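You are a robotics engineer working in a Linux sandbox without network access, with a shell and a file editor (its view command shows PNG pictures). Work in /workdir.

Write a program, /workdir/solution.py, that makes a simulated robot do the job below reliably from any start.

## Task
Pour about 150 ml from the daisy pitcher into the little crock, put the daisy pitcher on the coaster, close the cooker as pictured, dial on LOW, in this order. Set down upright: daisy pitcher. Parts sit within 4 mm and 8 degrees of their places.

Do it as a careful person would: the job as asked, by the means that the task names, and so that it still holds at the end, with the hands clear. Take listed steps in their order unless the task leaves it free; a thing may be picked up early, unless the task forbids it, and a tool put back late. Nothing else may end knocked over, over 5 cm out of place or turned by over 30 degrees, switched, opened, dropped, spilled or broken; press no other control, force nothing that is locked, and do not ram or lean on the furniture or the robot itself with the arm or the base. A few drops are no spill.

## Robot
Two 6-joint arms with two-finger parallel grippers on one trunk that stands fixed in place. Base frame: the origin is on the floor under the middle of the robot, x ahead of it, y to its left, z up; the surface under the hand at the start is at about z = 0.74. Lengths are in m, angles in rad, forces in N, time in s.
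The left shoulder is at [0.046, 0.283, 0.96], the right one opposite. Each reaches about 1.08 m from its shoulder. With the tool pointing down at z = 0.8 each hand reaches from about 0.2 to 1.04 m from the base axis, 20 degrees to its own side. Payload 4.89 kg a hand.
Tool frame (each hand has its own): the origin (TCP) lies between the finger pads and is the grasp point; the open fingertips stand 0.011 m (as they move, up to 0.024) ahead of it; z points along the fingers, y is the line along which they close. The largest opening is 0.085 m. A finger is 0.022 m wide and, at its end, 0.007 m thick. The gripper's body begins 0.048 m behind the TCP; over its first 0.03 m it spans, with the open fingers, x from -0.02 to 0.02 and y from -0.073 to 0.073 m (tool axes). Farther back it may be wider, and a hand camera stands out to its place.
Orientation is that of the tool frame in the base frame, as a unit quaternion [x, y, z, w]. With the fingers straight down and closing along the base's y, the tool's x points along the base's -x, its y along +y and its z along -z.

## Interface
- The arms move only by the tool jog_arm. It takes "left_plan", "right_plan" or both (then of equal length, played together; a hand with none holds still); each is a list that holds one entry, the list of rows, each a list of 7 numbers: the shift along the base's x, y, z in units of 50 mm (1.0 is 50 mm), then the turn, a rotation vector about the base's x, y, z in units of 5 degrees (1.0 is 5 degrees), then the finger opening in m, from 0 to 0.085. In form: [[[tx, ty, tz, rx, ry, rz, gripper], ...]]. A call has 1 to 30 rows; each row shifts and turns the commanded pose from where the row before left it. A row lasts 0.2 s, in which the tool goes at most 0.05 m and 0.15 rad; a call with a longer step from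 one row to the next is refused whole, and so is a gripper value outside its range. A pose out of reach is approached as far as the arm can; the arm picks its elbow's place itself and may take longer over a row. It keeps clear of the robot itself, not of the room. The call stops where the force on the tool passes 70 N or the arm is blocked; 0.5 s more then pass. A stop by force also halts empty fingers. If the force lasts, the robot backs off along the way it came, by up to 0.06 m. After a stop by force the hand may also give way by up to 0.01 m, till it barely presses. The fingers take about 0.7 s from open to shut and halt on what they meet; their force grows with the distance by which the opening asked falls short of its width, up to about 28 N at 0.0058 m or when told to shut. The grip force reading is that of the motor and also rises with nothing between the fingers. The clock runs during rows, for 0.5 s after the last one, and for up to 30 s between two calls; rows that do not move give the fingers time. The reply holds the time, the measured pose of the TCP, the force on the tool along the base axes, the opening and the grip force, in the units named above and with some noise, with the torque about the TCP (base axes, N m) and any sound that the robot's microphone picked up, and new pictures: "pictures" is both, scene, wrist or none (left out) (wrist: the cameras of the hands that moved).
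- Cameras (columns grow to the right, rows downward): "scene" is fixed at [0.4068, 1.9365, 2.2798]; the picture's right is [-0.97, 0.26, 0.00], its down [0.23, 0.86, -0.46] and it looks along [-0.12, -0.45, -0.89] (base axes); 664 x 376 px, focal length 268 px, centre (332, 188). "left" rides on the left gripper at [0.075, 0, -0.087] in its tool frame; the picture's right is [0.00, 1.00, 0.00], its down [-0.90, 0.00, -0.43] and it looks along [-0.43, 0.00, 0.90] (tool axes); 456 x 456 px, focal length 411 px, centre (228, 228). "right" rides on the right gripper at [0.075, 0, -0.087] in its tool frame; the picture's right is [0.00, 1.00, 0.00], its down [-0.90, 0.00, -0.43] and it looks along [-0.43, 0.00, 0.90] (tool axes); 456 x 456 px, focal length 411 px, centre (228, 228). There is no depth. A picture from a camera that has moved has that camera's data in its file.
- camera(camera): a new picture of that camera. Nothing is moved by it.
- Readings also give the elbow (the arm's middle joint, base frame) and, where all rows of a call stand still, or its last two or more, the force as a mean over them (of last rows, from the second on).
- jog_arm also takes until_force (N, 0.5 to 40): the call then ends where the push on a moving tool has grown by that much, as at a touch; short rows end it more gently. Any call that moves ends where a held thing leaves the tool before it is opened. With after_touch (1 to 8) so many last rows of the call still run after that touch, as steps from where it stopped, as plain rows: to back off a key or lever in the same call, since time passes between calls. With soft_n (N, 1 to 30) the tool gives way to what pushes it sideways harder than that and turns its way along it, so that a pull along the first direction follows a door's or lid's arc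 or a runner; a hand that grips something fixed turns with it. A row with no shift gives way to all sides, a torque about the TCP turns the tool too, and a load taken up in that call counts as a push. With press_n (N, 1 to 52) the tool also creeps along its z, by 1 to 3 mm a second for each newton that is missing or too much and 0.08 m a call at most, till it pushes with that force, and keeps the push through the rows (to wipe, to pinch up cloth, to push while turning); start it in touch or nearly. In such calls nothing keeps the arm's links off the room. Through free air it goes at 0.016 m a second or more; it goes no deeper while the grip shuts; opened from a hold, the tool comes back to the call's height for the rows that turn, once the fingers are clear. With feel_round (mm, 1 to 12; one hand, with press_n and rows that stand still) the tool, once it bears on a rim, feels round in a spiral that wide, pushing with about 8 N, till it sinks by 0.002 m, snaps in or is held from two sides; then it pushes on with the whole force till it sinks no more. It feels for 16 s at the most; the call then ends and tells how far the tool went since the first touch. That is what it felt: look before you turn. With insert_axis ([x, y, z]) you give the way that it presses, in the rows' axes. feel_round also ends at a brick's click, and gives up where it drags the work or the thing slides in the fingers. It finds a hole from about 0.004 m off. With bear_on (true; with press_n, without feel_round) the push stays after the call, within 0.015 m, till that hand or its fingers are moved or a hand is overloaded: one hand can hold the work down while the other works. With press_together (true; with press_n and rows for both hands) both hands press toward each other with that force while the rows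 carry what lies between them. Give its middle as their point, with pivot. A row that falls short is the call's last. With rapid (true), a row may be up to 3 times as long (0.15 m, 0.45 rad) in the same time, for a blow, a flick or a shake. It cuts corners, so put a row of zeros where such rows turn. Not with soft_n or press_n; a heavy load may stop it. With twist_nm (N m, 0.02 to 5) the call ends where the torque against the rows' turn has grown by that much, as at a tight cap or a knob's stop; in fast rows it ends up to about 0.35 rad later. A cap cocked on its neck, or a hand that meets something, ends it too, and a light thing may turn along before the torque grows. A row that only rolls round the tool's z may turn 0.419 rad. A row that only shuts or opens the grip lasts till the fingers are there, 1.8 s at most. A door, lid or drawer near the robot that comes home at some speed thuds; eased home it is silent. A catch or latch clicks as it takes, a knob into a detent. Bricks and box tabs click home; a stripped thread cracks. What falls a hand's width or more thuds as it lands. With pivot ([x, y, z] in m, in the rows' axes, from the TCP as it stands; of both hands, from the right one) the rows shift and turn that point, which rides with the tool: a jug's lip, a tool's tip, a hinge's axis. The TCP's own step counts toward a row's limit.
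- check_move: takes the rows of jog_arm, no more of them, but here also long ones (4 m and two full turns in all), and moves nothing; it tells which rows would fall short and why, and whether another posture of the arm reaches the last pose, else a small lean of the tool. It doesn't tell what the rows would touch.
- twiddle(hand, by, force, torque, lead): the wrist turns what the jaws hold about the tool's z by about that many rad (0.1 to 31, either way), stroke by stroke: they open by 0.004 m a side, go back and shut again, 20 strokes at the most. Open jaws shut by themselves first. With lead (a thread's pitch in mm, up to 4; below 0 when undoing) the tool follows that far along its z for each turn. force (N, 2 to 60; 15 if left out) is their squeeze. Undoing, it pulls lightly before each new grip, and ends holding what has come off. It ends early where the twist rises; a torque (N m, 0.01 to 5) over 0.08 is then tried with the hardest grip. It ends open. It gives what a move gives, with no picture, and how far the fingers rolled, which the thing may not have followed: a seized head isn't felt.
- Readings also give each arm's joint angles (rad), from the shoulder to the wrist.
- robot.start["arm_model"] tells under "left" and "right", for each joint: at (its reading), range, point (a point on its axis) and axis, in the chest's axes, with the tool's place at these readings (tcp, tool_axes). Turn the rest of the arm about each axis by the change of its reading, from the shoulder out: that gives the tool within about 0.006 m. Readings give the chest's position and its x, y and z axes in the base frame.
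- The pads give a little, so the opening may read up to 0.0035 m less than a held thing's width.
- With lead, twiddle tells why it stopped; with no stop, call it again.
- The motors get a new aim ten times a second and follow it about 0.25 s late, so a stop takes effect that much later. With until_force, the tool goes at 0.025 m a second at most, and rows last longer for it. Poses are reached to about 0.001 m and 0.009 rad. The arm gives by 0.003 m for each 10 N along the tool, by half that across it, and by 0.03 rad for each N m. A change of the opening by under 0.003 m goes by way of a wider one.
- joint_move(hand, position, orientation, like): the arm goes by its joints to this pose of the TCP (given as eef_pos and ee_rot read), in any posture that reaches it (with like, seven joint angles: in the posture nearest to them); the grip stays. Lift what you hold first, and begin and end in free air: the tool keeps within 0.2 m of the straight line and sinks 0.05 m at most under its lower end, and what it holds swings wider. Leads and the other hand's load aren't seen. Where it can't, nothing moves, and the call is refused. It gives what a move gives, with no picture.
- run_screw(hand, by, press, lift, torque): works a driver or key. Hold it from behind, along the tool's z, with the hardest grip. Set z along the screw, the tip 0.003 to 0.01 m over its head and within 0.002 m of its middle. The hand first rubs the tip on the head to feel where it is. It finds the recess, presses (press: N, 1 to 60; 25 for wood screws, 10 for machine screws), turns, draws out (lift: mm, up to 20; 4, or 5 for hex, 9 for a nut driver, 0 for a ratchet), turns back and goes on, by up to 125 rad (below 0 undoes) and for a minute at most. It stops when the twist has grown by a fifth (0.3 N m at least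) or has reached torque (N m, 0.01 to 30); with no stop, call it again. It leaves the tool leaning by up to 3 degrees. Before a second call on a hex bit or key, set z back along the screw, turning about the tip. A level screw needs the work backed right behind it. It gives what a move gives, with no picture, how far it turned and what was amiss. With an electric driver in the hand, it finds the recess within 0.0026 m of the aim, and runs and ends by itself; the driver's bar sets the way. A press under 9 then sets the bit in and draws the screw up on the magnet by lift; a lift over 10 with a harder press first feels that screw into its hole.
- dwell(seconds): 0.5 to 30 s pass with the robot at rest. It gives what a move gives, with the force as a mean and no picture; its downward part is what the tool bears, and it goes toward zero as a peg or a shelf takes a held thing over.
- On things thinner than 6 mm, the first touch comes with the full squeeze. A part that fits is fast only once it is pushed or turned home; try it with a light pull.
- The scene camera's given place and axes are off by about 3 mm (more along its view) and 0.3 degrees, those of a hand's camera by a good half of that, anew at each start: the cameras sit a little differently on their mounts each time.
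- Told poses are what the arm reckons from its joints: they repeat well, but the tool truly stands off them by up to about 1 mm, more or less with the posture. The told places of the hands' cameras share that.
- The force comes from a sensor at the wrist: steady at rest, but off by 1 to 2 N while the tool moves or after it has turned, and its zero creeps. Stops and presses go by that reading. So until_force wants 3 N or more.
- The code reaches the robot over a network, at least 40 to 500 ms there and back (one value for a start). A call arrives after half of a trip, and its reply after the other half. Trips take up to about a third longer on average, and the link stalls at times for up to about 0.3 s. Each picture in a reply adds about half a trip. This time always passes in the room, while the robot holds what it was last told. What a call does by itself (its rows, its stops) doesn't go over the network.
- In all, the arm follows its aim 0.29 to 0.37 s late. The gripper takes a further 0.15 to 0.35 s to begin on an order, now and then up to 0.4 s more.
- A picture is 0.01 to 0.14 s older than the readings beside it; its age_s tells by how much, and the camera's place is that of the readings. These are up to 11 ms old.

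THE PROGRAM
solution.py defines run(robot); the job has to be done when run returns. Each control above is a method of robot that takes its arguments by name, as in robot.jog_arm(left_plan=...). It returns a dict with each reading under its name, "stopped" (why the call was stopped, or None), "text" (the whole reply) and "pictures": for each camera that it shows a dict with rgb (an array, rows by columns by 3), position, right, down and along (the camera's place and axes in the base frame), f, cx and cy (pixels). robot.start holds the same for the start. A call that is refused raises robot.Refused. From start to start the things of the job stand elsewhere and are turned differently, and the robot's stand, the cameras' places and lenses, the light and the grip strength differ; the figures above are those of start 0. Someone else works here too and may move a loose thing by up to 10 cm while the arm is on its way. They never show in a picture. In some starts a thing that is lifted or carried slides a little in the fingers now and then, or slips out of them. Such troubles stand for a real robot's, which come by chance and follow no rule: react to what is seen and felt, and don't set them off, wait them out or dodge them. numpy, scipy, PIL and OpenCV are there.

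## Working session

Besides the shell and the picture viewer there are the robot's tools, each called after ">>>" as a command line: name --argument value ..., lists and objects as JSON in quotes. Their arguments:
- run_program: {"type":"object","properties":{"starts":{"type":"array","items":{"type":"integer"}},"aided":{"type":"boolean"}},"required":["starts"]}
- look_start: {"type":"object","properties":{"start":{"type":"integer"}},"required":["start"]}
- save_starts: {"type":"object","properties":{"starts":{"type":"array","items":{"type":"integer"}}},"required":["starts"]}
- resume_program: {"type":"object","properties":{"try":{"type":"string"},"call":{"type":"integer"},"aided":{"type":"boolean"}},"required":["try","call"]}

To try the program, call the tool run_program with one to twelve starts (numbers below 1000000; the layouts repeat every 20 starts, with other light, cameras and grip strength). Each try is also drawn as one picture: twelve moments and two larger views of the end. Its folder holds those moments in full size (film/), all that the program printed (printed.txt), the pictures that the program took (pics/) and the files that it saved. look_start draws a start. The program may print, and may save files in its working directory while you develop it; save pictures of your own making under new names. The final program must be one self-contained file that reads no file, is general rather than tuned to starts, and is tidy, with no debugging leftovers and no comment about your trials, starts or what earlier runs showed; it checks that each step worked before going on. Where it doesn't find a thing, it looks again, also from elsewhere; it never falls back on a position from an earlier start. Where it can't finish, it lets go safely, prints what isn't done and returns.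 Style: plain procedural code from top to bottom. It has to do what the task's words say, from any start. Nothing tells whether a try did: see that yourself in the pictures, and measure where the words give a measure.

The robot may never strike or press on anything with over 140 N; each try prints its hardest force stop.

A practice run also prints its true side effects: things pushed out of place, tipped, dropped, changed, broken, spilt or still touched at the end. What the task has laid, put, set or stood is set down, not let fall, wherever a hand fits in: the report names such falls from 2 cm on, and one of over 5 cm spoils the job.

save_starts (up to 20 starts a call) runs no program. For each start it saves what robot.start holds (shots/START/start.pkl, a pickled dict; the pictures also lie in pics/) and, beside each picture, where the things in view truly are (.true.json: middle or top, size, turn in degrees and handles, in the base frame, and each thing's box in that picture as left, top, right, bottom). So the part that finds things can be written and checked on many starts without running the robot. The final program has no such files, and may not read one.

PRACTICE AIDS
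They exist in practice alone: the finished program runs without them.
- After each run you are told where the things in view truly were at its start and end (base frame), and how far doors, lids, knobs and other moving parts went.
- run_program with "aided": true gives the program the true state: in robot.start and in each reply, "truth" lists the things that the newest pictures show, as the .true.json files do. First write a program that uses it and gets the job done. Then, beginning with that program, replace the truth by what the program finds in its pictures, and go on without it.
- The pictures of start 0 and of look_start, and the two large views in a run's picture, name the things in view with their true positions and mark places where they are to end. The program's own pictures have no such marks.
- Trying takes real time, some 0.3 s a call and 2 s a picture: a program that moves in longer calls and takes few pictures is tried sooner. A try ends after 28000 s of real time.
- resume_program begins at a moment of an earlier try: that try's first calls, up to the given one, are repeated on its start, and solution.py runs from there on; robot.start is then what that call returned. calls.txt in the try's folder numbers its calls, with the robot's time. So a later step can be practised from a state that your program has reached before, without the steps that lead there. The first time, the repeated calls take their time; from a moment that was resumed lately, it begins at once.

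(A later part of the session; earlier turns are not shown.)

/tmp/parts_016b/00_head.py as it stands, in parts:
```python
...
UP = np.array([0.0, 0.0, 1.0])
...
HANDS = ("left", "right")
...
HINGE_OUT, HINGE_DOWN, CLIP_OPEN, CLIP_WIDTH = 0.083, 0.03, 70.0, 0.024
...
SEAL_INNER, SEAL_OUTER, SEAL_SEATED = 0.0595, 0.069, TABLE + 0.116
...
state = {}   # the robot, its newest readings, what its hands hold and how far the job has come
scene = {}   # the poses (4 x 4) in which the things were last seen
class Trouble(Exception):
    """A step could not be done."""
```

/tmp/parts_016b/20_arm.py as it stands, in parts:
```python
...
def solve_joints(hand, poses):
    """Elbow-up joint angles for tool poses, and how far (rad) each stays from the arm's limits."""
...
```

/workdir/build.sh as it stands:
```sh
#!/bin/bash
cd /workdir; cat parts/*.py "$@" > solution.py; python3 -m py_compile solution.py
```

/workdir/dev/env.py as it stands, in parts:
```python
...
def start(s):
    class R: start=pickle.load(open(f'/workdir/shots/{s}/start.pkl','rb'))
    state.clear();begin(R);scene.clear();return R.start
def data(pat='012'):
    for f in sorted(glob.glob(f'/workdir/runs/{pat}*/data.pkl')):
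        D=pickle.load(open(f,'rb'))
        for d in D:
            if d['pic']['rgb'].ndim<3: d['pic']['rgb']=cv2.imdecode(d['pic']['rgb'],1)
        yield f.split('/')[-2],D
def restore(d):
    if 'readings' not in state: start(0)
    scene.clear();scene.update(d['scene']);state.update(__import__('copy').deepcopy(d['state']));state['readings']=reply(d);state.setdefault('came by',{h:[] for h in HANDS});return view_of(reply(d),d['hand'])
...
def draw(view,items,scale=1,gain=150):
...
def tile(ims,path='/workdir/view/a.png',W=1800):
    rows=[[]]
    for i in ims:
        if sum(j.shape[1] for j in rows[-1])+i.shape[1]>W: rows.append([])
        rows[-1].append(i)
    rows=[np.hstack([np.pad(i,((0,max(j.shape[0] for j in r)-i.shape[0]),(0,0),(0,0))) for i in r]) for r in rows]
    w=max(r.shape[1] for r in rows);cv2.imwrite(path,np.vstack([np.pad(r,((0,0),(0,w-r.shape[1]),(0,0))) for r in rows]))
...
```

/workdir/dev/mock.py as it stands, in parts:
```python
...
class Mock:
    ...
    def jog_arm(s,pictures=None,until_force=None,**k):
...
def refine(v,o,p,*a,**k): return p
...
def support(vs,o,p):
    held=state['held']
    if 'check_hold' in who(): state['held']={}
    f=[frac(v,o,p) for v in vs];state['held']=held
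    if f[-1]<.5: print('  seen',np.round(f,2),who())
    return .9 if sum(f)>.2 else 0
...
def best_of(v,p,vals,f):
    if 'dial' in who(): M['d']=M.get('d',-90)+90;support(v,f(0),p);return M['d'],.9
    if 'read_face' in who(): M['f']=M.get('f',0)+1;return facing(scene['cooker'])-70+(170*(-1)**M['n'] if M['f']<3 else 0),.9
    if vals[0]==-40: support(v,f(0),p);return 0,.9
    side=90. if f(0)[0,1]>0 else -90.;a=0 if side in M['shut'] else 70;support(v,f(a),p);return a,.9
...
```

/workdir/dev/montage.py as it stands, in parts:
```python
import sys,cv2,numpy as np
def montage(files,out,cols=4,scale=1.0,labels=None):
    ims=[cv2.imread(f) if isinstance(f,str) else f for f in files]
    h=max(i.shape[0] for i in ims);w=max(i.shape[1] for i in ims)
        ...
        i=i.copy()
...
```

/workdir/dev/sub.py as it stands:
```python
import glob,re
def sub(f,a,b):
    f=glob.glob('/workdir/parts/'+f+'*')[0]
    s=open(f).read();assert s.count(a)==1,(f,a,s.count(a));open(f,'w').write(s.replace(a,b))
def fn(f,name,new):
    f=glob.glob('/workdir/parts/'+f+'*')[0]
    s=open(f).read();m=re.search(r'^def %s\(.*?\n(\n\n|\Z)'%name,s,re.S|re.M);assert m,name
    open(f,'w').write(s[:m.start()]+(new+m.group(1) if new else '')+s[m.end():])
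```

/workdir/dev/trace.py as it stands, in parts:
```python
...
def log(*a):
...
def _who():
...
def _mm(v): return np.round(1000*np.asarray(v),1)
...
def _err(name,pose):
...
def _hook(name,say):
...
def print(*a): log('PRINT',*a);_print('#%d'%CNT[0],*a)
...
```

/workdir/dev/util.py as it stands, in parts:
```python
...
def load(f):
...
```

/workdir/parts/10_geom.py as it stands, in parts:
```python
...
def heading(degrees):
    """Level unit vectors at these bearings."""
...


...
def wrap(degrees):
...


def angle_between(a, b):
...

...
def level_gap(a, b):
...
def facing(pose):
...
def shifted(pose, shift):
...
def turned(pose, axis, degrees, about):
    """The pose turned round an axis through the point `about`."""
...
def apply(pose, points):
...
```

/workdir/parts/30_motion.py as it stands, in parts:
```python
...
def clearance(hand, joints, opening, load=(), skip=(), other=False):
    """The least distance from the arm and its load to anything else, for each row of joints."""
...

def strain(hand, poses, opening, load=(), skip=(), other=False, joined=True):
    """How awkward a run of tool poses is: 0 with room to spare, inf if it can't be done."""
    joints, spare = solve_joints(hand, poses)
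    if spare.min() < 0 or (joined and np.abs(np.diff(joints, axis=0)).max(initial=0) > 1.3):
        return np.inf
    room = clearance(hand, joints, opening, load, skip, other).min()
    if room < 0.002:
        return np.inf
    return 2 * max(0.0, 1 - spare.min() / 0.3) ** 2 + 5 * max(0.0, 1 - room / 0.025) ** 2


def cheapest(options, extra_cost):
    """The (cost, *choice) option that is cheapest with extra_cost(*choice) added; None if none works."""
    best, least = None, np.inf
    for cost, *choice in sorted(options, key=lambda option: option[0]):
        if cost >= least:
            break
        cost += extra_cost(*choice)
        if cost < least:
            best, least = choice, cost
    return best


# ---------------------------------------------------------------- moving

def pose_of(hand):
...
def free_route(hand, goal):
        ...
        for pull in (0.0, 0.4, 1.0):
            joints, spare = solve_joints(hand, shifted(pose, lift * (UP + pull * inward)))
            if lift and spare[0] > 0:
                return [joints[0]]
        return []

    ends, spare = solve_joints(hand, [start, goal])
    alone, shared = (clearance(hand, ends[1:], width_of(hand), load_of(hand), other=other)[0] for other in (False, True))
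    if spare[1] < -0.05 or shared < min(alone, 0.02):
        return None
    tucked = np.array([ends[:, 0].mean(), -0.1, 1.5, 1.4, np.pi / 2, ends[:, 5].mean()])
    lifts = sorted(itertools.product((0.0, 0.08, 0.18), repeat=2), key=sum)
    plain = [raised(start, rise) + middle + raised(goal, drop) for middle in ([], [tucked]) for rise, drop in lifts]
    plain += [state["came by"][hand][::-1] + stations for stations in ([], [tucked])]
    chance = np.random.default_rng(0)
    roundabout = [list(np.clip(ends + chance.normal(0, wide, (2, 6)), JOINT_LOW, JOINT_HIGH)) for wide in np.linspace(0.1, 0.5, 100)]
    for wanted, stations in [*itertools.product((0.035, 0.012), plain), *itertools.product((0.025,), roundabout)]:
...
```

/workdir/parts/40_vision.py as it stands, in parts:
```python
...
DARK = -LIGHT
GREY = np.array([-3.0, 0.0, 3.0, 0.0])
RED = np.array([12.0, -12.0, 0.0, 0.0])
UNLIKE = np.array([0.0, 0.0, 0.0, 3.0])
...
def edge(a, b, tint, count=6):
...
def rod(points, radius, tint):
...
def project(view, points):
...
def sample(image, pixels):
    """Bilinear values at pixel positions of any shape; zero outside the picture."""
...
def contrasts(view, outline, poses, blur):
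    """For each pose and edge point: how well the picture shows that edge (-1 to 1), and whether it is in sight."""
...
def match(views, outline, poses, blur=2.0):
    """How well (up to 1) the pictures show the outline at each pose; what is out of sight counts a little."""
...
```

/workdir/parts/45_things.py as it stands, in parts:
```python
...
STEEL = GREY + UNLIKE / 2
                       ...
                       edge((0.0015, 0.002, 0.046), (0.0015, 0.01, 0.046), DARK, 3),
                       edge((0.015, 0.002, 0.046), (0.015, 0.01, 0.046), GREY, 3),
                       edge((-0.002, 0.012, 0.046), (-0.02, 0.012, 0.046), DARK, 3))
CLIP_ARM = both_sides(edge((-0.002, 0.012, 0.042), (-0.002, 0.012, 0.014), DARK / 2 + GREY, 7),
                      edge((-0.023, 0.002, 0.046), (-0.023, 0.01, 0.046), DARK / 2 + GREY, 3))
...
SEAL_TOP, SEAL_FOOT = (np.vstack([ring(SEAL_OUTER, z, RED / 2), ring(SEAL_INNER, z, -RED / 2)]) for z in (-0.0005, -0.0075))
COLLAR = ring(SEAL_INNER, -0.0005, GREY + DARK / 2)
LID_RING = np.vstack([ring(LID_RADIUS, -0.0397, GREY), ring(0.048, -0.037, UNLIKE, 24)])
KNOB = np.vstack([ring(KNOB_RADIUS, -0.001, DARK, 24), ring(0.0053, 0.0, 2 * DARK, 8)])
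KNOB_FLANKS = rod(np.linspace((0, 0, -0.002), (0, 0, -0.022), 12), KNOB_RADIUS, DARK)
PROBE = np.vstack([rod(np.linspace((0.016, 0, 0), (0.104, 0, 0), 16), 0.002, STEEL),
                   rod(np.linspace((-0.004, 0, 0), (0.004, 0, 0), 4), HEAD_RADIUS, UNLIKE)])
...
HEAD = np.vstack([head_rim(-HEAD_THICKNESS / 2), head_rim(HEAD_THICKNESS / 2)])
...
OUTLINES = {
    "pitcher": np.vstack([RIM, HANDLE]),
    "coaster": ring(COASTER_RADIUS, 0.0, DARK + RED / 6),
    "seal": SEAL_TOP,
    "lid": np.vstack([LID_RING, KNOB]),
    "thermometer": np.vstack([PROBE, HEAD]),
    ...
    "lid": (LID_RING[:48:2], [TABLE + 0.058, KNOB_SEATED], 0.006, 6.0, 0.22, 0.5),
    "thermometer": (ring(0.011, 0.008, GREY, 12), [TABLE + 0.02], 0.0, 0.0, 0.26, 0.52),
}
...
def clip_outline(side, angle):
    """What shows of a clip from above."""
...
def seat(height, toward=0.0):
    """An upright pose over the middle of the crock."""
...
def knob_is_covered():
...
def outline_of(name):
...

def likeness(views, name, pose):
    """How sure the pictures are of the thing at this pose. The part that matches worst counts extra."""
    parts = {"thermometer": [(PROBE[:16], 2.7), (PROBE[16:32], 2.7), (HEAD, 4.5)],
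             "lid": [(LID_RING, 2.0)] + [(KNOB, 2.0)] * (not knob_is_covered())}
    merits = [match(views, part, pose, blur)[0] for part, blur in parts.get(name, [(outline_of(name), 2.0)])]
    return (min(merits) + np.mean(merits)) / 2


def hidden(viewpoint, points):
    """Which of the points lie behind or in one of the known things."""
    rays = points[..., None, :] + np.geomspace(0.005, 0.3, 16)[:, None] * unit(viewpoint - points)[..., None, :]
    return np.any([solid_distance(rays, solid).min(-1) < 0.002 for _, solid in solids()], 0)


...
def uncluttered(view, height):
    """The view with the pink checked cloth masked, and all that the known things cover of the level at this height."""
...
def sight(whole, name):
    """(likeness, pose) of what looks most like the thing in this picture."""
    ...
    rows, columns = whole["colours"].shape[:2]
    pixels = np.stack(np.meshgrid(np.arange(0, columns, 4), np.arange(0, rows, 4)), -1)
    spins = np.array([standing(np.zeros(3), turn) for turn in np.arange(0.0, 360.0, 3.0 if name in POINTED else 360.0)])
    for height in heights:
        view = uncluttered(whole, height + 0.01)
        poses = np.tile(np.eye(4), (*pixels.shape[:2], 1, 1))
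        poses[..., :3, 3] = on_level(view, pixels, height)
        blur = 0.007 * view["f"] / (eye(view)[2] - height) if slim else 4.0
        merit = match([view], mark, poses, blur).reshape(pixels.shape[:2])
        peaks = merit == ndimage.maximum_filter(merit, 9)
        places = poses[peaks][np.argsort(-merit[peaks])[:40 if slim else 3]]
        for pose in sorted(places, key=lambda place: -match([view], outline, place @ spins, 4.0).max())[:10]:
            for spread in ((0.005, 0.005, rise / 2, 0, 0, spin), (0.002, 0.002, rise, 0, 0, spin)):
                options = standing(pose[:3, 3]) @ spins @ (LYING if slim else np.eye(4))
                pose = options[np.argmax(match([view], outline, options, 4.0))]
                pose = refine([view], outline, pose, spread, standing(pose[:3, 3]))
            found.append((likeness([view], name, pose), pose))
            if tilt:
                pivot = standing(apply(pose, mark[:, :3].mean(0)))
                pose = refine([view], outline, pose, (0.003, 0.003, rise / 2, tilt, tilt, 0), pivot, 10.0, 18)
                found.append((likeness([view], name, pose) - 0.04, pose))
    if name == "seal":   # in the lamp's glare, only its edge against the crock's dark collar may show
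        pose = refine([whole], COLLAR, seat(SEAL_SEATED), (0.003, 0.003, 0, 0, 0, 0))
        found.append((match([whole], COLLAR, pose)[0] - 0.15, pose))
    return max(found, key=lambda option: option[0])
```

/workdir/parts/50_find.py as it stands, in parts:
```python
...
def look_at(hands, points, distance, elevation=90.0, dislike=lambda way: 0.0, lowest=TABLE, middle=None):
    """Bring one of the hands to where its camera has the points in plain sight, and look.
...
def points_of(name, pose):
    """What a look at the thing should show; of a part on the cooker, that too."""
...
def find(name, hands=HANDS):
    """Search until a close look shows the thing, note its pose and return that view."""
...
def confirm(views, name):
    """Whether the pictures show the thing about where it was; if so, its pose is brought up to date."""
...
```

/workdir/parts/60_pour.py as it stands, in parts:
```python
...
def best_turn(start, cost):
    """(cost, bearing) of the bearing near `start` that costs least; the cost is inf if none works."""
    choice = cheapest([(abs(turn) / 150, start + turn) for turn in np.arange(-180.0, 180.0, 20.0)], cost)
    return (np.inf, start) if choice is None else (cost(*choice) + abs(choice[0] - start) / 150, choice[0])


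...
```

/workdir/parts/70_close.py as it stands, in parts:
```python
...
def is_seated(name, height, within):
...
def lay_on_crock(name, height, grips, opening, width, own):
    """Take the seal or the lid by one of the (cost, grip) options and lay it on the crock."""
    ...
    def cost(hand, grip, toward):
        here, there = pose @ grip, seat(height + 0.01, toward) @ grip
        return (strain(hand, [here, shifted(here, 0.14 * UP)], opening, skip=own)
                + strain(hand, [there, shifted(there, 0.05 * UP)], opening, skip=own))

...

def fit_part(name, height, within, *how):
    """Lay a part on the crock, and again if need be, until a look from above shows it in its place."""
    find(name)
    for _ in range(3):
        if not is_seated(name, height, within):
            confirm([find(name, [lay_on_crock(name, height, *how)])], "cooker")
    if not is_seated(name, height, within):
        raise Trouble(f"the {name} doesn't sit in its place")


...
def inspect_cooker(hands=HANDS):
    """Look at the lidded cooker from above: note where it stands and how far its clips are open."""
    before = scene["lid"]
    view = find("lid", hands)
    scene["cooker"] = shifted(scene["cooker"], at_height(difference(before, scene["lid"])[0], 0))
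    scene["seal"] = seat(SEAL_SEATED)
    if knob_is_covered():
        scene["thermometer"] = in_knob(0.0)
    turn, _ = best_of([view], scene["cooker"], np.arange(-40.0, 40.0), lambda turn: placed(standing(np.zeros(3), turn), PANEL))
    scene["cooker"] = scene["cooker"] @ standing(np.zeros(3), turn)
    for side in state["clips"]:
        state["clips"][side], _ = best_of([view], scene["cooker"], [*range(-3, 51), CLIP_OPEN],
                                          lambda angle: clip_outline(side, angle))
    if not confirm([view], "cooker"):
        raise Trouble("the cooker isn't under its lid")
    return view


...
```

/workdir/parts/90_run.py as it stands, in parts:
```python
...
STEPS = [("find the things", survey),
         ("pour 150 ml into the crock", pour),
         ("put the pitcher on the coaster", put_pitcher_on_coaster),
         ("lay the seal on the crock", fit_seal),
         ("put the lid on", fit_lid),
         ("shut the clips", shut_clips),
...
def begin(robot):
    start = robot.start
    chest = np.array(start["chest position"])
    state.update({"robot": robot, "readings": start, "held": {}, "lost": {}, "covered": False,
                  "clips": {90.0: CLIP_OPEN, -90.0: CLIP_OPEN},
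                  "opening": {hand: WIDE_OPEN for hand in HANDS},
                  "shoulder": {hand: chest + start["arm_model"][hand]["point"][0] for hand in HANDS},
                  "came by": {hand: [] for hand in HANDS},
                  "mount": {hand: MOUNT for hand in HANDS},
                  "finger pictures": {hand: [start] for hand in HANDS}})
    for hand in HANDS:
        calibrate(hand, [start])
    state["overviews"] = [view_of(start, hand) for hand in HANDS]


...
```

View /workdir/view/a.png

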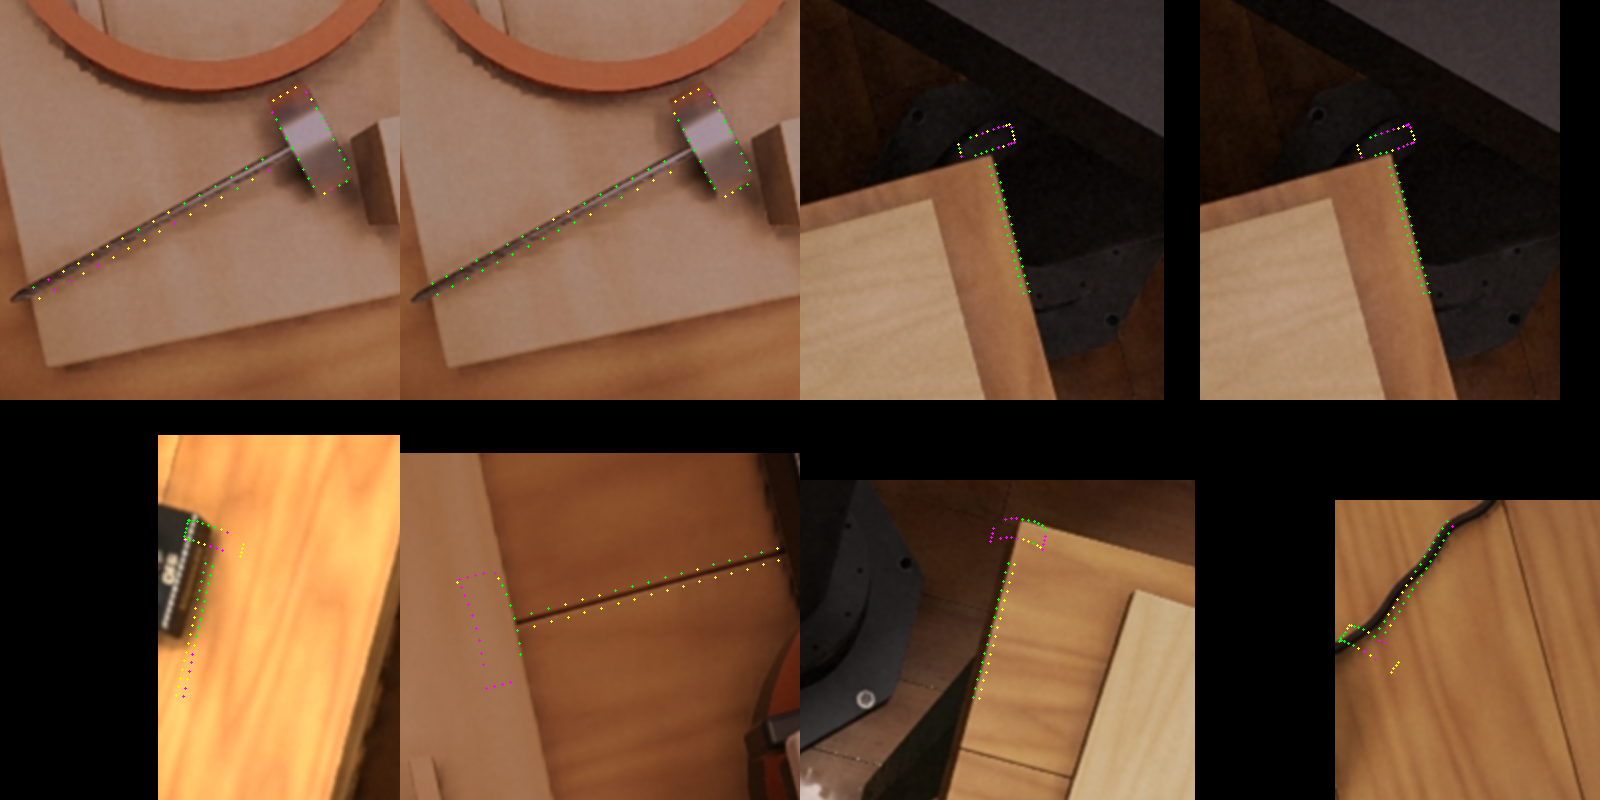

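```bash
cd /workdir && export OMP_NUM_THREADS=1 OPENBLAS_NUM_THREADS=1 && cat > dev/t2.py <<'EOF'
exec(open('/workdir/dev/env.py').read())
from multiprocessing import Pool
cv2.setNumThreads(1)
CAND=[];_l=likeness
def tinted(o,t): o=o.copy();o[:,7:]=t;return o
TS={'S':STEEL,'U':GREY/2+UNLIKE,'V':GREY+UNLIKE,'G':GREY,'D':GREY+DARK/4+UNLIKE/2}
def likeness(vs,name,p):
    F={}
    for k,t in TS.items():
        for b in (2,2.7):
            F['s',k,b]=[match(vs,tinted(o,t),p,b)[0] for o in (PROBE[:16],PROBE[16:32])]
        for b in (2,3):
            F['h',k,b]=[match(vs,tinted(o,t),[shifted(p,s*x*p[:3,0]) for x in (0,.001,.002,.003)],b).max() for o,s in ((HEAD[:9],-1),(HEAD[9:],1))]
    c=sample(vs[0]['colours'],project(vs[0],apply(p,[[0,y,.016] for y in np.linspace(-.006,.006,7)])))
    F['c']=float((c[:,2]-c[:,0]).max());F['b']=float(c[:,2].max())
    m=_l(vs,name,p);CAND.append((m,p,F));return m
def job(run):
  out=[]
  for n,D in data(run):
    P=[d['scene']['thermometer'] for d in D if 'thermometer' in d['scene']]
    if not P: continue
    T=P[0];gone=False
    for d in D:
        if 'thermometer' in [x for x,_ in d['state'].get('held',{}).values()]: gone=True
        if gone and not n.startswith('015'): break
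        if not d['label'].endswith(('find>look_at','overview>look_at')) or 'leaflet' not in d['scene']: continue
        if not('survey' in d['label'] or 'locate' in d['label']): continue
        v=restore(d)
        if 'survey' in d['label']: scene.update({k:x['scene'][k] for x in D[::-1] for k in x['scene']})
        scene.pop('thermometer',0)
        vis=0 if gone else contrasts(uncluttered(v,.77),OUTLINES['thermometer'],T[None],2)[1].mean()
        CAND.clear();sight(v,'thermometer')
        out.append((n[9:]+'#%d'%d['n'],vis,[(not gone and level_gap(p[:3,3],T[:3,3])<.02 and abs(wrap(facing(p)-facing(T)))<15,F) for m,p,F in CAND]))
  return out
with Pool(2) as P: R=sum(P.map(job,[f.split('/')[-1] for f in sorted(glob.glob('/workdir/runs/01[5-8]*'))],1),[])
pickle.dump(R,open('view/tc.pkl','wb'))
EOF
python3 dev/t2.py; cat > dev/t3.py <<'EOF'
import pickle,numpy as np,itertools
R=pickle.load(open('/workdir/view/tc.pkl','rb'));out=[]
for sk,sb,hk,hb,col in itertools.product('SUVD',(2,2.7),'SUVGD',(2,3),(0,1,2)):
    def L(F):
        m=F['s',sk,sb]+F['h',hk,hb]
        if col==1: m=m+[min(1,2*F['c'])]
        if col==2: m=m+[min(1,2*F['c'],F['b']-.3)]
        return (min(m)+np.mean(m))/2
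    t=sorted((max([L(F) for ok,F in C if ok],default=0),n) for n,vis,C in R if vis>.95)
    f=sorted((max([L(F) for ok,F in C if not ok],default=0),n) for n,vis,C in R if vis<.3)[::-1]
    out.append((np.mean([x[0] for x in t[:4]])-np.mean([x[0] for x in f[:4]]),sk,sb,hk,hb,col,' '.join('%.2f(%s)'%x for x in t[:3]),' '.join('%.2f(%s)'%x for x in f[:3])))
for c in (0,1,2):
  for o in sorted(o for o in out if o[5]==c)[::-1][:4]: print('%.2f'%o[0],*o[1:])
EOF
python3 dev/t3.py
```

```text
-0.03 D 2.7 D 3 0 0.65(66#18) 0.65(121#129) 0.68(126#14) 0.85(126#206) 0.85(66#175) 0.55(61#264)
-0.03 D 2.7 S 3 0 0.65(66#18) 0.65(121#129) 0.69(126#14) 0.85(66#175) 0.85(126#206) 0.55(61#264)
-0.04 D 2.7 U 3 0 0.66(121#129) 0.66(66#18) 0.70(121#134) 0.88(66#175) 0.87(126#206) 0.60(61#196)
-0.04 D 2.7 V 3 0 0.67(66#18) 0.68(121#129) 0.71(121#134) 0.88(66#175) 0.88(126#206) 0.61(60#228)
-0.03 D 2.7 S 3 1 0.68(66#18) 0.68(121#129) 0.71(126#14) 0.87(66#175) 0.86(126#206) 0.58(61#196)
-0.03 D 2.7 D 3 1 0.68(121#129) 0.68(66#18) 0.71(121#160) 0.86(126#206) 0.86(66#175) 0.58(61#264)
-0.04 V 2.7 V 3 1 0.73(66#18) 0.74(121#129) 0.75(121#160) 0.90(126#206) 0.90(66#175) 0.69(61#264)
-0.04 D 2 S 3 1 0.57(66#18) 0.67(126#185) 0.69(121#129) 0.84(66#175) 0.84(126#206) 0.57(61#264)
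-0.03 D 2.7 S 3 2 0.68(66#18) 0.68(121#129) 0.71(126#14) 0.87(66#175) 0.86(126#206) 0.58(61#196)
-0.03 D 2.7 D 3 2 0.68(121#129) 0.68(66#18) 0.71(121#160) 0.86(126#206) 0.86(66#175) 0.58(61#264)
-0.04 V 2.7 V 3 2 0.73(66#18) 0.74(121#129) 0.75(121#160) 0.90(126#206) 0.90(66#175) 0.69(61#264)
-0.04 D 2 S 3 2 0.57(66#18) 0.67(126#185) 0.69(121#129) 0.84(66#175) 0.84(126#206) 0.57(61#264)
```

```bash
cd /workdir && export OMP_NUM_THREADS=1 OPENBLAS_NUM_THREADS=1 && python3 - <<'EOF'
import sys;sys.path.insert(0,'dev')
from sub import *
fn('45','likeness','''def likeness(views, name, pose):
    """How sure the pictures are of the thing at this pose. The part that matches worst counts extra."""
    if name == "thermometer":   # its head looks thicker where a sliver of a face shows
        merits = [match(views, part, [shifted(pose, out * pose[:3, 0]) for out in np.linspace(0, play, 4)], 2.8).max()
                  for part, play in ((PROBE[:16], 0), (PROBE[16:32], 0), (HEAD[:9], -0.003), (HEAD[9:], 0.003))]
    elif name == "lid" and not knob_is_covered():
        merits = [match(views, part, pose)[0] for part in (LID_RING, KNOB)]
    else:
        merits = match(views, outline_of(name), pose)
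    return (min(merits) + np.mean(merits)) / 2
''')
sub('45','(0.104, 0, 0), 16), 0.002, STEEL),','(0.104, 0, 0), 16), 0.002, STEEL + DARK / 4),')
sub('45','0.0, 0.0, 0.26, 0.52),','0.0, 0.0, 0.26, 0.58),')
# clips
sub('45','''                       edge((0.015, 0.002, 0.046), (0.015, 0.01, 0.046), GREY, 3),
''','''                       edge((0.015, 0.002, 0.046), (0.015, 0.01, 0.046), GREY, 3),
                       edge((0.014, 0.011, 0.046), (0.004, 0.011, 0.046), GREY, 4),
''')
sub('70','''        state["clips"][side], _ = best_of([view], scene["cooker"], [*range(-3, 51), CLIP_OPEN],
                                          lambda angle: clip_outline(side, angle))
''','''        angle, merit = best_of([view], scene["cooker"], range(-3, 51), lambda angle: clip_outline(side, angle))
        wide_open = support([view], clip_outline(side, CLIP_OPEN), scene["cooker"]) > merit - 0.2
        state["clips"][side] = CLIP_OPEN if wide_open else angle
''')
# tolerance once holding
sub('30','''    """How awkward a run of tool poses is: 0 with room to spare, inf if it can't be done."""
    joints, spare = solve_joints(hand, poses)
    if spare.min() < 0 or (joined and np.abs(np.diff(joints, axis=0)).max(initial=0) > 1.3):
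        return np.inf
    room = clearance(hand, joints, opening, load, skip, other).min()
''','''    """How awkward a run of tool poses is: 0 with room to spare, inf if it can't be done.
    A hand that holds something already may use the margin that its plans have left."""
    joints, spare = solve_joints(hand, poses)
    if spare.min() < -0.06 * (hand in state["held"]) or np.abs(np.diff(joints, axis=0)).max(initial=0) > 1.3:
        return np.inf
    room = clearance(hand, joints, opening, load, skip).min()
''')
sub('30','def strain(hand, poses, opening, load=(), skip=(), other=False, joined=True):','def strain(hand, poses, opening, load=(), skip=()):')
sub('30','if spare[1] < -0.05 or','if spare[1] < -0.06 or')
sub('60','''    choice = cheapest([(abs(turn) / 150, start + turn) for turn in np.arange(-180.0, 180.0, 20.0)], cost)
''','''    turns = np.arange(-180.0, 180.0, 5.0 if state["held"] else 20.0)
    choice = cheapest([(abs(turn) / 150, start + turn) for turn in turns], cost)
''')
# variety on retries
fn('30','cheapest','''def cheapest(options, extra_cost):
    """The (cost, *choice) option that is cheapest with extra_cost(*choice) added; None if none works.
    Each new attempt at a step weighs the options a little differently, so as not to repeat a failure."""
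    whims = np.random.default_rng(state["attempt"]).uniform(0, 0.4 * state["attempt"], len(options))
    costs = whims + [option[0] for option in options]
    best, least = None, np.inf
    for index in np.argsort(costs, kind="stable"):
        if costs[index] >= least:
            break
        cost = costs[index] + extra_cost(*options[index][1:])
        if cost < least:
            best, least = options[index][1:], cost
    return best
''')
sub('90','"lost": {}, "covered": False,','"lost": {}, "covered": False, "attempt": 0,')
# seal slope
sub('45','''COLLAR = ring''','''SEAL_BODY = rod((SEAL_INNER + SEAL_OUTER) / 2 * heading(np.arange(0.0, 360.0, 7.5)) - 0.004 * UP, 0.0052, RED / 2)
COLLAR = ring''')
fn('70','fit_part','''def check_seal_slope(first):
    """Learn from a second look, from one side, whether the seal lies aslant."""
    pose = scene["seal"]
    second = look_at(HANDS, points_of("seal", pose), 0.28, 54.0)
    seen = refine([first, second], SEAL_BODY, pose, (0.002, 0.002, 0.003, 5, 5, 0), blur=9.0, rounds=22)
    if angle_between(seen[:3, 2], pose[:3, 2]) > 2:
        scene["seal"] = seen


def fit_part(name, height, within, *how):
    """Lay a part on the crock, and again if need be, until a look from above shows it in its place."""
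    view = find(name)
    for _ in range(3):
        if is_seated(name, height, within):
            return
        if name == "seal":
            check_seal_slope(view)
        view = find(name, [lay_on_crock(name, height, *how)])
        confirm([view], "cooker")
    if not is_seated(name, height, within):
        raise Trouble(f"the {name} doesn't sit in its place")
''')
sub('70','''        here, there = pose @ grip, seat(height + 0.01, toward) @ grip
        return (strain''','''        here, there = pose @ grip, seat(height + 0.01, toward) @ grip
        sunk = max(0.0, -pose[2, :2] @ grip[:2, 3])
        return (200 * sunk + strain''')
EOF
grep -n "other=\|joined" parts/*.py | cut -c1-150; python3 dev/ttest.py '01[5-8]' | cut -c1-260
```

```text
parts/30_motion.py:72:def clearance(hand, joints, opening, load=(), skip=(), other=False):
parts/30_motion.py:192:    alone, shared = (clearance(hand, ends[1:], width_of(hand), load_of(hand), other=other)[0] for other in (False, True))
parts/30_motion.py:203:        room = clearance(hand, route, max(width_of(hand), state["opening"][hand]), load_of(hand), other=True)
parts/50_find.py:38:        if clearance(hand, solve_joints(hand, pose)[0], WIDE_OPEN, other=busy)[0] < 0.03:
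true 68 0.835 0.63(121#129) 0.68(121#134) 0.69(126#14) 0.70(66#18) 0.71(121#137) 0.71(66#20) 0.72(66#14) 0.74(74#122) 0.76(120#11) 0.76(121#131) 0.76(60#11) 0.76(61#145)
missed 0.31(61#244) 0.31(61#274) 0.32(61#191) 0.33(60#187) 0.33(60#248) 0.33(60#304) 0.33(61#204) 0.34(60#205) 0.34(60#207) 0.34(60#217) 0.34(60#232) 0.34(60#292) 0.35(60#211) 0.35(60#244) 0.35(60#250) 0.35(60#256) 0.35(60#268) 0.35(60#280) 0.35(60#284) 0.35(6
false 264 0.91(137#144) 0.86(126#206) 0.85(66#175) 0.83(77#143) 0.63(60#302) 0.63(60#266) 0.62(60#230) 0.61(60#195) 0.60(60#234) 0.58(60#197) 0.56(60#270) 0.55(61#196)
```

```bash
cd /workdir && export OMP_NUM_THREADS=1 OPENBLAS_NUM_THREADS=1 && python3 - <<'EOF'
import sys;sys.path.insert(0,'dev')
from sub import *
sub('45','''(HEAD[9:], 0.003))]
''','''(HEAD[9:], 0.003))]
        sheen = sample(view["colours"], project(view, apply(pose, np.linspace((0, -0.008, 0.016), (0, 0.008, 0.016), 9))))
        merits.append(min(1.0, 2 * (sheen[:, 2] - sheen[:, 0]).max()))
''')
s=open('parts/45_things.py').read()
a=s.index('def likeness');b=s.index('def hidden')
s=s[:a]+s[a:b].replace('likeness(views,','likeness(view,').replace('match(views,','match([view],').replace('the pictures are','the picture is').replace('# its head looks thicker where a sliver of a face shows','# its head has a grey sheen, and looks thicker where a sliver of a face shows')+s[b:].replace('likeness([view],','likeness(view,')
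open('parts/45_things.py','w').write(s)
EOF
python3 dev/ttest.py '01[5-8]' | cut -c1-260 | grep -v missed; cat dev/stest.py | head -30
```

```text
true 68 0.85 0.66(121#129) 0.71(121#134) 0.71(126#14) 0.72(66#18) 0.73(121#137) 0.73(66#20) 0.75(66#14) 0.76(74#122) 0.77(120#11) 0.77(121#131) 0.77(60#11) 0.77(61#145)
false 264 0.91(137#144) 0.87(126#206) 0.86(66#175) 0.85(77#143) 0.65(60#302) 0.65(60#266) 0.64(60#230) 0.63(60#234) 0.63(60#195) 0.61(60#197) 0.59(61#196) 0.59(60#270)
exec(open('/workdir/dev/env.py').read())
from multiprocessing import Pool
cv2.setNumThreads(1)
names=sys.argv[1].split(',')
def job(s):
    st=start(s);T=util.truth(s);TT=tposes(T);out=[]
    for h,v in zip(HANDS,state['overviews']):
        for name in names:
            scene.clear()
            scene.update({k:x for k,x in TT.items() if k!=name and name!='cooker' and (k in('cooker','leaflet') or name=='thermometer')})
            m,p=sight(v,name)
            if name not in TT: continue
            if name=='thermometer': c=np.array(T['dial thermometer']['centre']);e=level_gap(apply(p,[.053,0,0]),c)
            else: c=TT[name][:3,3];e=level_gap(p[:3,3],c)
            vis=sample(v['colours'],project(v,c[None]))[0,3]
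            frac=contrasts(v,outline_of(name),TT[name][None],2)[1].mean()
            out.append((s,h,name,m,e,frac,p,wrap(facing(p)-facing(TT[name]))))
    return out
with Pool(2) as P: R=sum(P.map(job,eval(sys.argv[2])),[])
pickle.dump(R,open('/workdir/view/stest_%s.pkl'%names[0],'wb'))
for name in names:
    r=[x for x in R if x[2]==name]
    print(name,'\n true',sorted(round(float(x[3]),2) for x in r if x[4]<.015))
    print(' false',sorted([(round(float(x[3]),2),x[0],x[1][0]) for x in r if x[4]>=.015])[::-1][:10])
    print(' missed',[(x[0],x[1][0],round(float(x[5]),2)) for x in r if x[4]>=.015 and x[5]>.6])
    if name in('cooker','pitcher'):print(' yaw',[(x[0],x[1][0],round(float(x[3]),2),round(x[7])) for x in r if x[4]<.015 and abs(x[7])>4])
```

```bash
cd /workdir && export OMP_NUM_THREADS=1 OPENBLAS_NUM_THREADS=1 && cat > dev/t1.py <<'EOF'
exec(open('/workdir/dev/env.py').read())
R=pickle.load(open('/workdir/view/tc.pkl','rb'))
for k in 'cb': print(k,[(round(x,2),n) for x,n in sorted((max([F[k] for ok,F in C if ok],default=9),n) for n,vis,C in R if vis>.95)[:5]])
ims=[]
for run,ks in (('015_start60',[302,234,195,197,270]),('015_start61',[196])):
    D=next(data(run))[1]
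    for d in D:
        if d['n'] not in ks: continue
        v=restore(d);m,p=sight(v,'thermometer')
        sh=sample(v["colours"], project(v, apply(p, np.linspace((0, -0.008, 0.016), (0, 0.008, 0.016), 9))))
        print(run,d['n'],d['label'][-20:],round(m,2),[round(float(match([v],o,p,2.8)[0]),2) for o in (PROBE[:16], PROBE[16:32], HEAD[:9], HEAD[9:],PROBE[32:36],PROBE[36:])],(sh[:,2]-sh[:,0]).max(),sh[:,2].max(),sh[:,1].max())
        c=np.int32(2*project(v,apply(p,[.04,0,0])))+220
        ims.append(np.pad(draw(v,[(OUTLINES['thermometer'],p)],2),((220,220),(220,220),(0,0)))[c[1]-150:c[1]+150,c[0]-150:c[0]+150])
tile(ims,W=1800)
EOF
python3 dev/t1.py
```

```text
c [(0.33, '121#160'), (0.48, '61#145'), (0.62, '126#14'), (0.62, '121#134'), (0.62, '121#137')]
b [(0.97, '121#160'), (1.39, '61#145'), (1.51, '121#134'), (1.56, '121#137'), (1.62, '61#20')]
015_start60 195 ses>overview>look_at 0.63 [0.58, 0.77, 0.85, 0.51, 0.12, 0.45] 0.4662466 1.6349975 1.426183
015_start60 197 ses>overview>look_at 0.61 [0.6, 0.45, 0.95, 0.58, 0.87, 0.48] 0.99639726 2.2456093 1.6029892
015_start60 234 ses>overview>look_at 0.63 [0.59, 0.48, 0.95, 0.71, 0.88, 0.53] 1.0700277 2.3186407 1.6418788
015_start60 270 ses>overview>look_at 0.59 [0.6, 0.42, 0.94, 0.67, 0.89, 0.45] 1.0460694 2.2885046 1.6295016
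015_start60 302 ses>overview>look_at 0.65 [0.57, 0.75, 0.88, 0.56, 0.08, 0.67] 0.43960977 1.5993109 1.4127917
015_start61 196 ses>overview>look_at 0.59 [0.46, 0.49, 0.77, 0.7, 0.9, 0.9] 0.7572522 2.254396 1.821332
```

View /workdir/view/a.png

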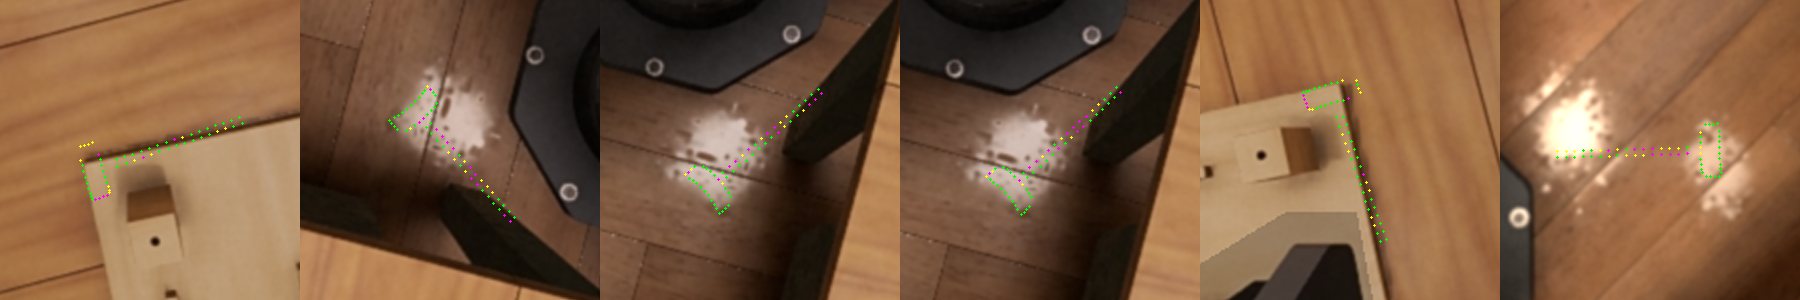

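```bash
cd /workdir && export OMP_NUM_THREADS=1 OPENBLAS_NUM_THREADS=1 && python3 - <<'EOF'
import sys;sys.path.insert(0,'dev')
from sub import *
sub('45','''        sheen = sample(view["colours"], project(view, apply(pose, np.linspace((0, -0.008, 0.016), (0, 0.008, 0.016), 9))))
        merits.append(min(1.0, 2 * (sheen[:, 2] - sheen[:, 0]).max()))
''','')
sub('45','# its head has a grey sheen, and looks thicker','# its head looks thicker')
sub('45','0.0, 0.0, 0.26, 0.58),','0.0, 0.0, 0.26, 0.62),')
EOF
cat >> dev/trace.py <<'EOF'
_hook('check_seal_slope',lambda r,b,v:'d%s tilt %.1f -> %.1f %s'%(_mm((scene['seal']-b['scene']['seal'])[:3,3]),angle_between(b['scene']['seal'][:3,2],UP),angle_between(scene['seal'][:3,2],UP),_err('seal',scene['seal'])))
EOF
cat > dev/skip_pour.py <<'EOF'
STEPS[1:3]=[]
EOF
./build.sh dev/trace.py dev/skip_pour.py; sed -n 60,68p runs/018_start128/calls.txt | cut -c1-100
```

```text
60 179.2 s jog_arm
61 181.7 s jog_arm
62 184.2 s jog_arm
63 186.4 s jog_arm
64 189.3 s jog_arm
65 190.2 s jog_arm
66 194.4 s jog_arm
67 196.7 s jog_arm
68 197.6 s jog_arm
```

>>> resume_program --try "018_start128" --call 105 --aided true

```text
start 128: the program ran to its end; ended at 276 s after 0 calls; force stops 0; side effects: none; picture: runs/019_start128/film.png
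truly, at the start (base frame, m): daisy pitcher middle [0.82, 0.155, 0.8], turned -153.0 degrees; little crock middle [0.647, 0.032, 0.811], turned -135.0 degrees; coaster top [0.728, 0.269, 0.746], turned 45.0 degrees; little slow cooker middle [0.627, 0.052, 0.788], turned -135.0 degrees; lid seal middle [0.491, -0.155, 0.764], turned -133.0 degrees; little cooker lid middle [0.316, -0.064, 0.774], turned -38.0 degrees; dial thermometer middle [0.44, 0.07, 0.755], turned 144.0 degrees; right lid clip middle [0.569, -0.046, 0.833], turned to 70.0 degrees (shut 0.0, open 70.0); drying board middle [0.465, -0.131, 0.767], turned -133.0 degrees
truly, at the end (base frame, m): daisy pitcher middle [0.745, 0.27, 0.806], turned -173.0 degrees; little crock middle [0.647, 0.032, 0.811], turned -135.0 degrees; coaster top [0.728, 0.269, 0.746], turned 45.0 degrees; little slow cooker middle [0.627, 0.052, 0.788], turned -135.0 degrees; lid seal middle [0.486, -0.205, 0.759], turned -130.0 degrees; little cooker lid middle [0.316, -0.064, 0.774], turned -38.0 degrees; dial thermometer middle [0.438, 0.072, 0.755], turned 144.0 degrees
truly, parts that move: right lid clip turns from 0 (shut) to 70 (open) degrees: 70 at the start, 70 to 70 on the way, 70 at the end; left lid clip turns from 0 (shut) to 70 (open) degrees: 70 at the start, 70 to 70 on the way, 70 at the end; little cooker dial turns from 0 (shut) to 180 (open) degrees: 0 at the start, 0 to 0 on the way, 0 at the end
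#0 Traceback (most recent call last):
  File "solution.py", line 1897, in run
    try: _run(_wrap(robot))
         ~~~~^^^^^^^^^^^^^^
  File "solution.py", line 1813, in run
    begin(robot)
    ~~~~~^^^^^^^
  File "solution.py", line 1780, in begin
    calibrate(hand, [start])
    ~~~~~~~~~^^^^^^^^^^^^^^^
  File "solution.py", line 650, in calibrate
    views = [dict(view_of(reply, hand), camera=MOUNT) for reply in replies]
                  ~~~~~~~^^^^^^^^^^^^^
  File "solution.py", line 622, in view_of
    picture = reply["pictures"][hand]
              ~~~~~~~~~~~~~~~~~^^^^^^
KeyError: 'left'
```

```bash
cd /workdir && python3 - <<'EOF'
import pickle
s=pickle.load(open('/workdir/shots/0/start.pkl','rb'))
am={h:{'point':[list(map(float,s['arm_model'][h]['point'][0]))]} for h in ('left','right')}
open('/workdir/dev/resume.py','w').write('''
_run2=run
def run(robot):
    row=[[[0,0,0,0,0,0,.085]]*5]
    r=robot.jog_arm(left_plan=row,right_plan=row,pictures='wrist')
    robot.start.update(r);robot.start.setdefault('arm_model',%r)
    _run2(robot)
'''%am)
EOF
./build.sh dev/trace.py dev/skip_pour.py dev/resume.py
```

```text
(no output)
```

>>> resume_program --try "018_start128" --call 105 --aided true

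```text
start 128: the program ran to its end; ended at 658 s after 147 calls; force stops 0; side effects: none; picture: runs/020_start128/film.png
truly, at the start (base frame, m): daisy pitcher middle [0.82, 0.155, 0.8], turned -153.0 degrees; little crock middle [0.647, 0.032, 0.811], turned -135.0 degrees; coaster top [0.728, 0.269, 0.746], turned 45.0 degrees; little slow cooker middle [0.627, 0.052, 0.788], turned -135.0 degrees; lid seal middle [0.491, -0.155, 0.764], turned -133.0 degrees; little cooker lid middle [0.316, -0.064, 0.774], turned -38.0 degrees; dial thermometer middle [0.44, 0.07, 0.755], turned 144.0 degrees; right lid clip middle [0.569, -0.046, 0.833], turned to 70.0 degrees (shut 0.0, open 70.0); drying board middle [0.465, -0.131, 0.767], turned -133.0 degrees
truly, at the end (base frame, m): daisy pitcher middle [0.745, 0.27, 0.806], turned -173.0 degrees; little crock middle [0.646, 0.03, 0.811], turned -135.0 degrees; coaster top [0.728, 0.269, 0.746], turned 45.0 degrees; little slow cooker middle [0.626, 0.05, 0.788], turned -135.0 degrees; lid seal middle [0.646, 0.031, 0.852], turned -131.0 degrees; little cooker lid middle [0.643, 0.031, 0.871], turned -37.0 degrees; dial thermometer middle [0.644, 0.031, 0.85], turned -133.0 degrees
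truly, parts that move: right lid clip turns from 0 (shut) to 70 (open) degrees: 70 at the start, -0 to 70 on the way, 0 at the end; left lid clip turns from 0 (shut) to 70 (open) degrees: 70 at the start, -0 to 70 on the way, -0 at the end; little cooker dial turns from 0 (shut) to 180 (open) degrees: 0 at the start, 0 to 90.4 on the way, 90.4 at the end
#146 The job is done.
```

```bash
cd /workdir && grep -E '^#' runs/020_start128/log.txt | grep -E 'seal|lid|MOVED|lower|cooker' | cut -c1-170 | sed -n 4,48p
```

```text
#4 290 sight cooker 0.91 [0.6471 0.0333 0.852 ] err [0.1 1.3] tilt 0.0/0 (0.4s)
#22 333 sight seal 0.23 [0.5971 0.1685 0.8584] err [111.1 373.5  95.4] tilt 0.0/4 (1.4s)
#22 333 sight seal 0.93 [ 0.4863 -0.2043  0.7556] err [ 0.3  0.7 -7.4] tilt 0.0/4 (1.4s)
#24 341 sight seal 0.91 [ 0.4845 -0.2038  0.7626] err [-1.5  1.2 -0.4] tilt 0.0/4 (1.5s)
#24 341 sight lid 0.24 [0.6674 0.1562 0.8908] err [351.4 220.2  91.8] tilt 0.0/11 (1.5s)
#24 341 sight lid 0.77 [ 0.3112 -0.0635  0.7894] err [-1.2  0.1 -9.4] tilt 8.4/11 (1.5s)
#26 349 sight lid 0.90 [ 0.3117 -0.0641  0.7989] err [ 0.  -0.3  0.3] tilt 10.0/11 (1.5s)
#30 362 sight seal 0.91 [ 0.4845 -0.2035  0.7622] err [-1.5  1.5 -0.8] tilt 0.0/4 (1.5s)
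#32 367 check_seal_slope d[ 1.2 -0.9  3. ] tilt 0.0 -> 4.4 err [-0.5  0.7  2.2] tilt 4.4/4 (0.3s)
#36 382 confirm seal True sup 0.84 d[-0.6 -0.2  0. ] err [-1.1  0.5  2.2] tilt 4.4/4 (0.0s)
#43 398 confirm cooker True sup 0.65 d[-0.7  0.7  0. ] err [-0.6  2. ] tilt 0.0/0 (0.1s)
#44 399 check_hold seal sup [0.5, 0.53] d[ 0.4 -0.   0.9] r[0. 0. 0.] err [-1.1  0.6  0.1] tilt 0.2/0 (1.0s)
#46 404 lower short 0.7 (0.0s)
#50 412 sight seal 0.89 [0.6475 0.0331 0.8547] err [-0.5  0.1 -1.3] tilt 0.0/0 (1.8s)
#50 412 confirm cooker True sup 0.87 d[-0.8 -1.2  0. ] err [-0.8  0.2] tilt 0.0/0 (0.0s)
#52 418 sight lid 0.91 [ 0.3118 -0.0641  0.799 ] err [ 0.1 -0.5  0.3] tilt 10.0/11 (1.9s)
#56 430 confirm lid True sup 0.85 d[0.1 0.2 0. ] err [ 0.2 -0.3  0.3] tilt 10.0/11 (0.1s)
#63 447 confirm cooker True sup 0.74 d[-0.2  2.   0. ] err [-1.   2.2] tilt 0.0/0 (0.0s)
#64 448 check_hold lid sup [0.47, 0.48] d[-0.5 -0.1  1.3] r[-0. -0.  0.] err [ 1.   0.4 -0.5] tilt 0.3/1 (0.8s)
#69 455 lower short -0.2 (0.0s)
#73 464 sight lid 0.94 [0.6454 0.0329 0.8968] err [0.4 0.9 0.8] tilt 0.0/0 (1.8s)
#73 464 confirm cooker True sup 0.86 d[1.2 0.7 0. ] err [0.4 0.9] tilt 0.0/0 (0.0s)
#75 468 sight lid 0.94 [0.6453 0.0326 0.8963] err [0.3 0.6 0.3] tilt 0.0/0 (1.9s)
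#75 468 confirm cooker True sup 0.84 d[0.3 0.2 0. ] err [0.5 0.7] tilt 0.0/0 (0.0s)
#83 489 MOVED right lid clip [20. 20. 21.] since #82 [ 0.589 -0.026  0.854] None 
#84 493 MOVED lid seal [-2. -3. -1.] since #83 [0.646 0.03  0.852] -131.0 0
#84 493 MOVED little cooker lid [-1. -3. -1.] since #83 [0.644 0.03  0.871] -37.0 0
#84 493 MOVED right lid clip [-2. -2. -3.] since #83 [ 0.587 -0.028  0.851] None 
#87 500 sight lid 0.92 [0.6438 0.03   0.8965] err [-0.2  0.   0.5] tilt 0.0/0 (1.6s)
#87 500 confirm cooker True sup 0.88 d[-0.9  0.1  0. ] err [-0.8  0.3] tilt 0.0/0 (0.0s)
#94 522 MOVED left lid clip [-20. -20.  18.] since #93 [0.704 0.088 0.851] None 
#98 533 sight lid 0.91 [0.644  0.0314 0.8972] err [-0.   1.4  1.2] tilt 0.0/0 (1.6s)
#98 533 confirm cooker True sup 0.90 d[0.1 0.3 0. ] err [-0.6  1.9] tilt 0.0/0 (0.0s)
#114 574 confirm lid True sup 0.59 d[ 0.5 -0.6  0. ] err [0.4 0.8 1.2] tilt 0.0/0 (0.0s)
#118 584 lower short 1.4 (0.0s)
```

```bash
cd /workdir && cat > dev/phantom.py <<'EOF'

# ---- dev only: corrupt the belief as if things had been moved
DONE=set();RNG=[None]
def _ph(key,name):
    if key in DONE: return
    DONE.add(key)
    if RNG[0] is None: RNG[0]=np.random.default_rng(int(1e4*abs(scene['cooker'][1,3])))
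    r=RNG[0];d=r.uniform(.05,.09)*heading(r.uniform(0,360));a=r.uniform(-15,15);c=scene[name][:3,3].copy()
    group=[name]+[k for k in('seal','lid','thermometer') if name=='cooker' and k in scene and level_gap(scene[k][:3,3],c)<.02]
    for k in group: scene[k]=shifted(turned(scene[k],UP,a,c),d)
    if name=='cooker' and 'face' in state: state['face']=shifted(turned(state['face'],UP,a,c),d)
    log('PHANTOM',key,name,_mm(d),round(a))
def _after(fname,cb):
    f=globals()[fname]
    def g(*a,**k):
        r=f(*a,**k);cb(*a);return r
    globals()[fname]=g
_after('find',lambda n,*a:_ph('find'+n,n) if (n=='pitcher' and _who().startswith('pour')) or (n=='lid' and _who().startswith('fit_lid')) else None)
_after('take',lambda n,*a:_ph('take'+n,'cooker'))
_after('check_seal_slope',lambda *a:_ph('seal','seal'))
_after('locate_thermometer',lambda *a:_ph('th','thermometer'))
_after('inspect_cooker',lambda *a:_ph('clips','cooker'))
_after('tip_pitcher',lambda *a:_ph('coaster','coaster'))
_after('succeeds',lambda s,t:_ph(s.__name__,'cooker') if s.__name__ in('fit_thermometer','twist_thermometer') else None)
EOF
./build.sh dev/trace.py dev/phantom.py
```

```text
(no output)
```

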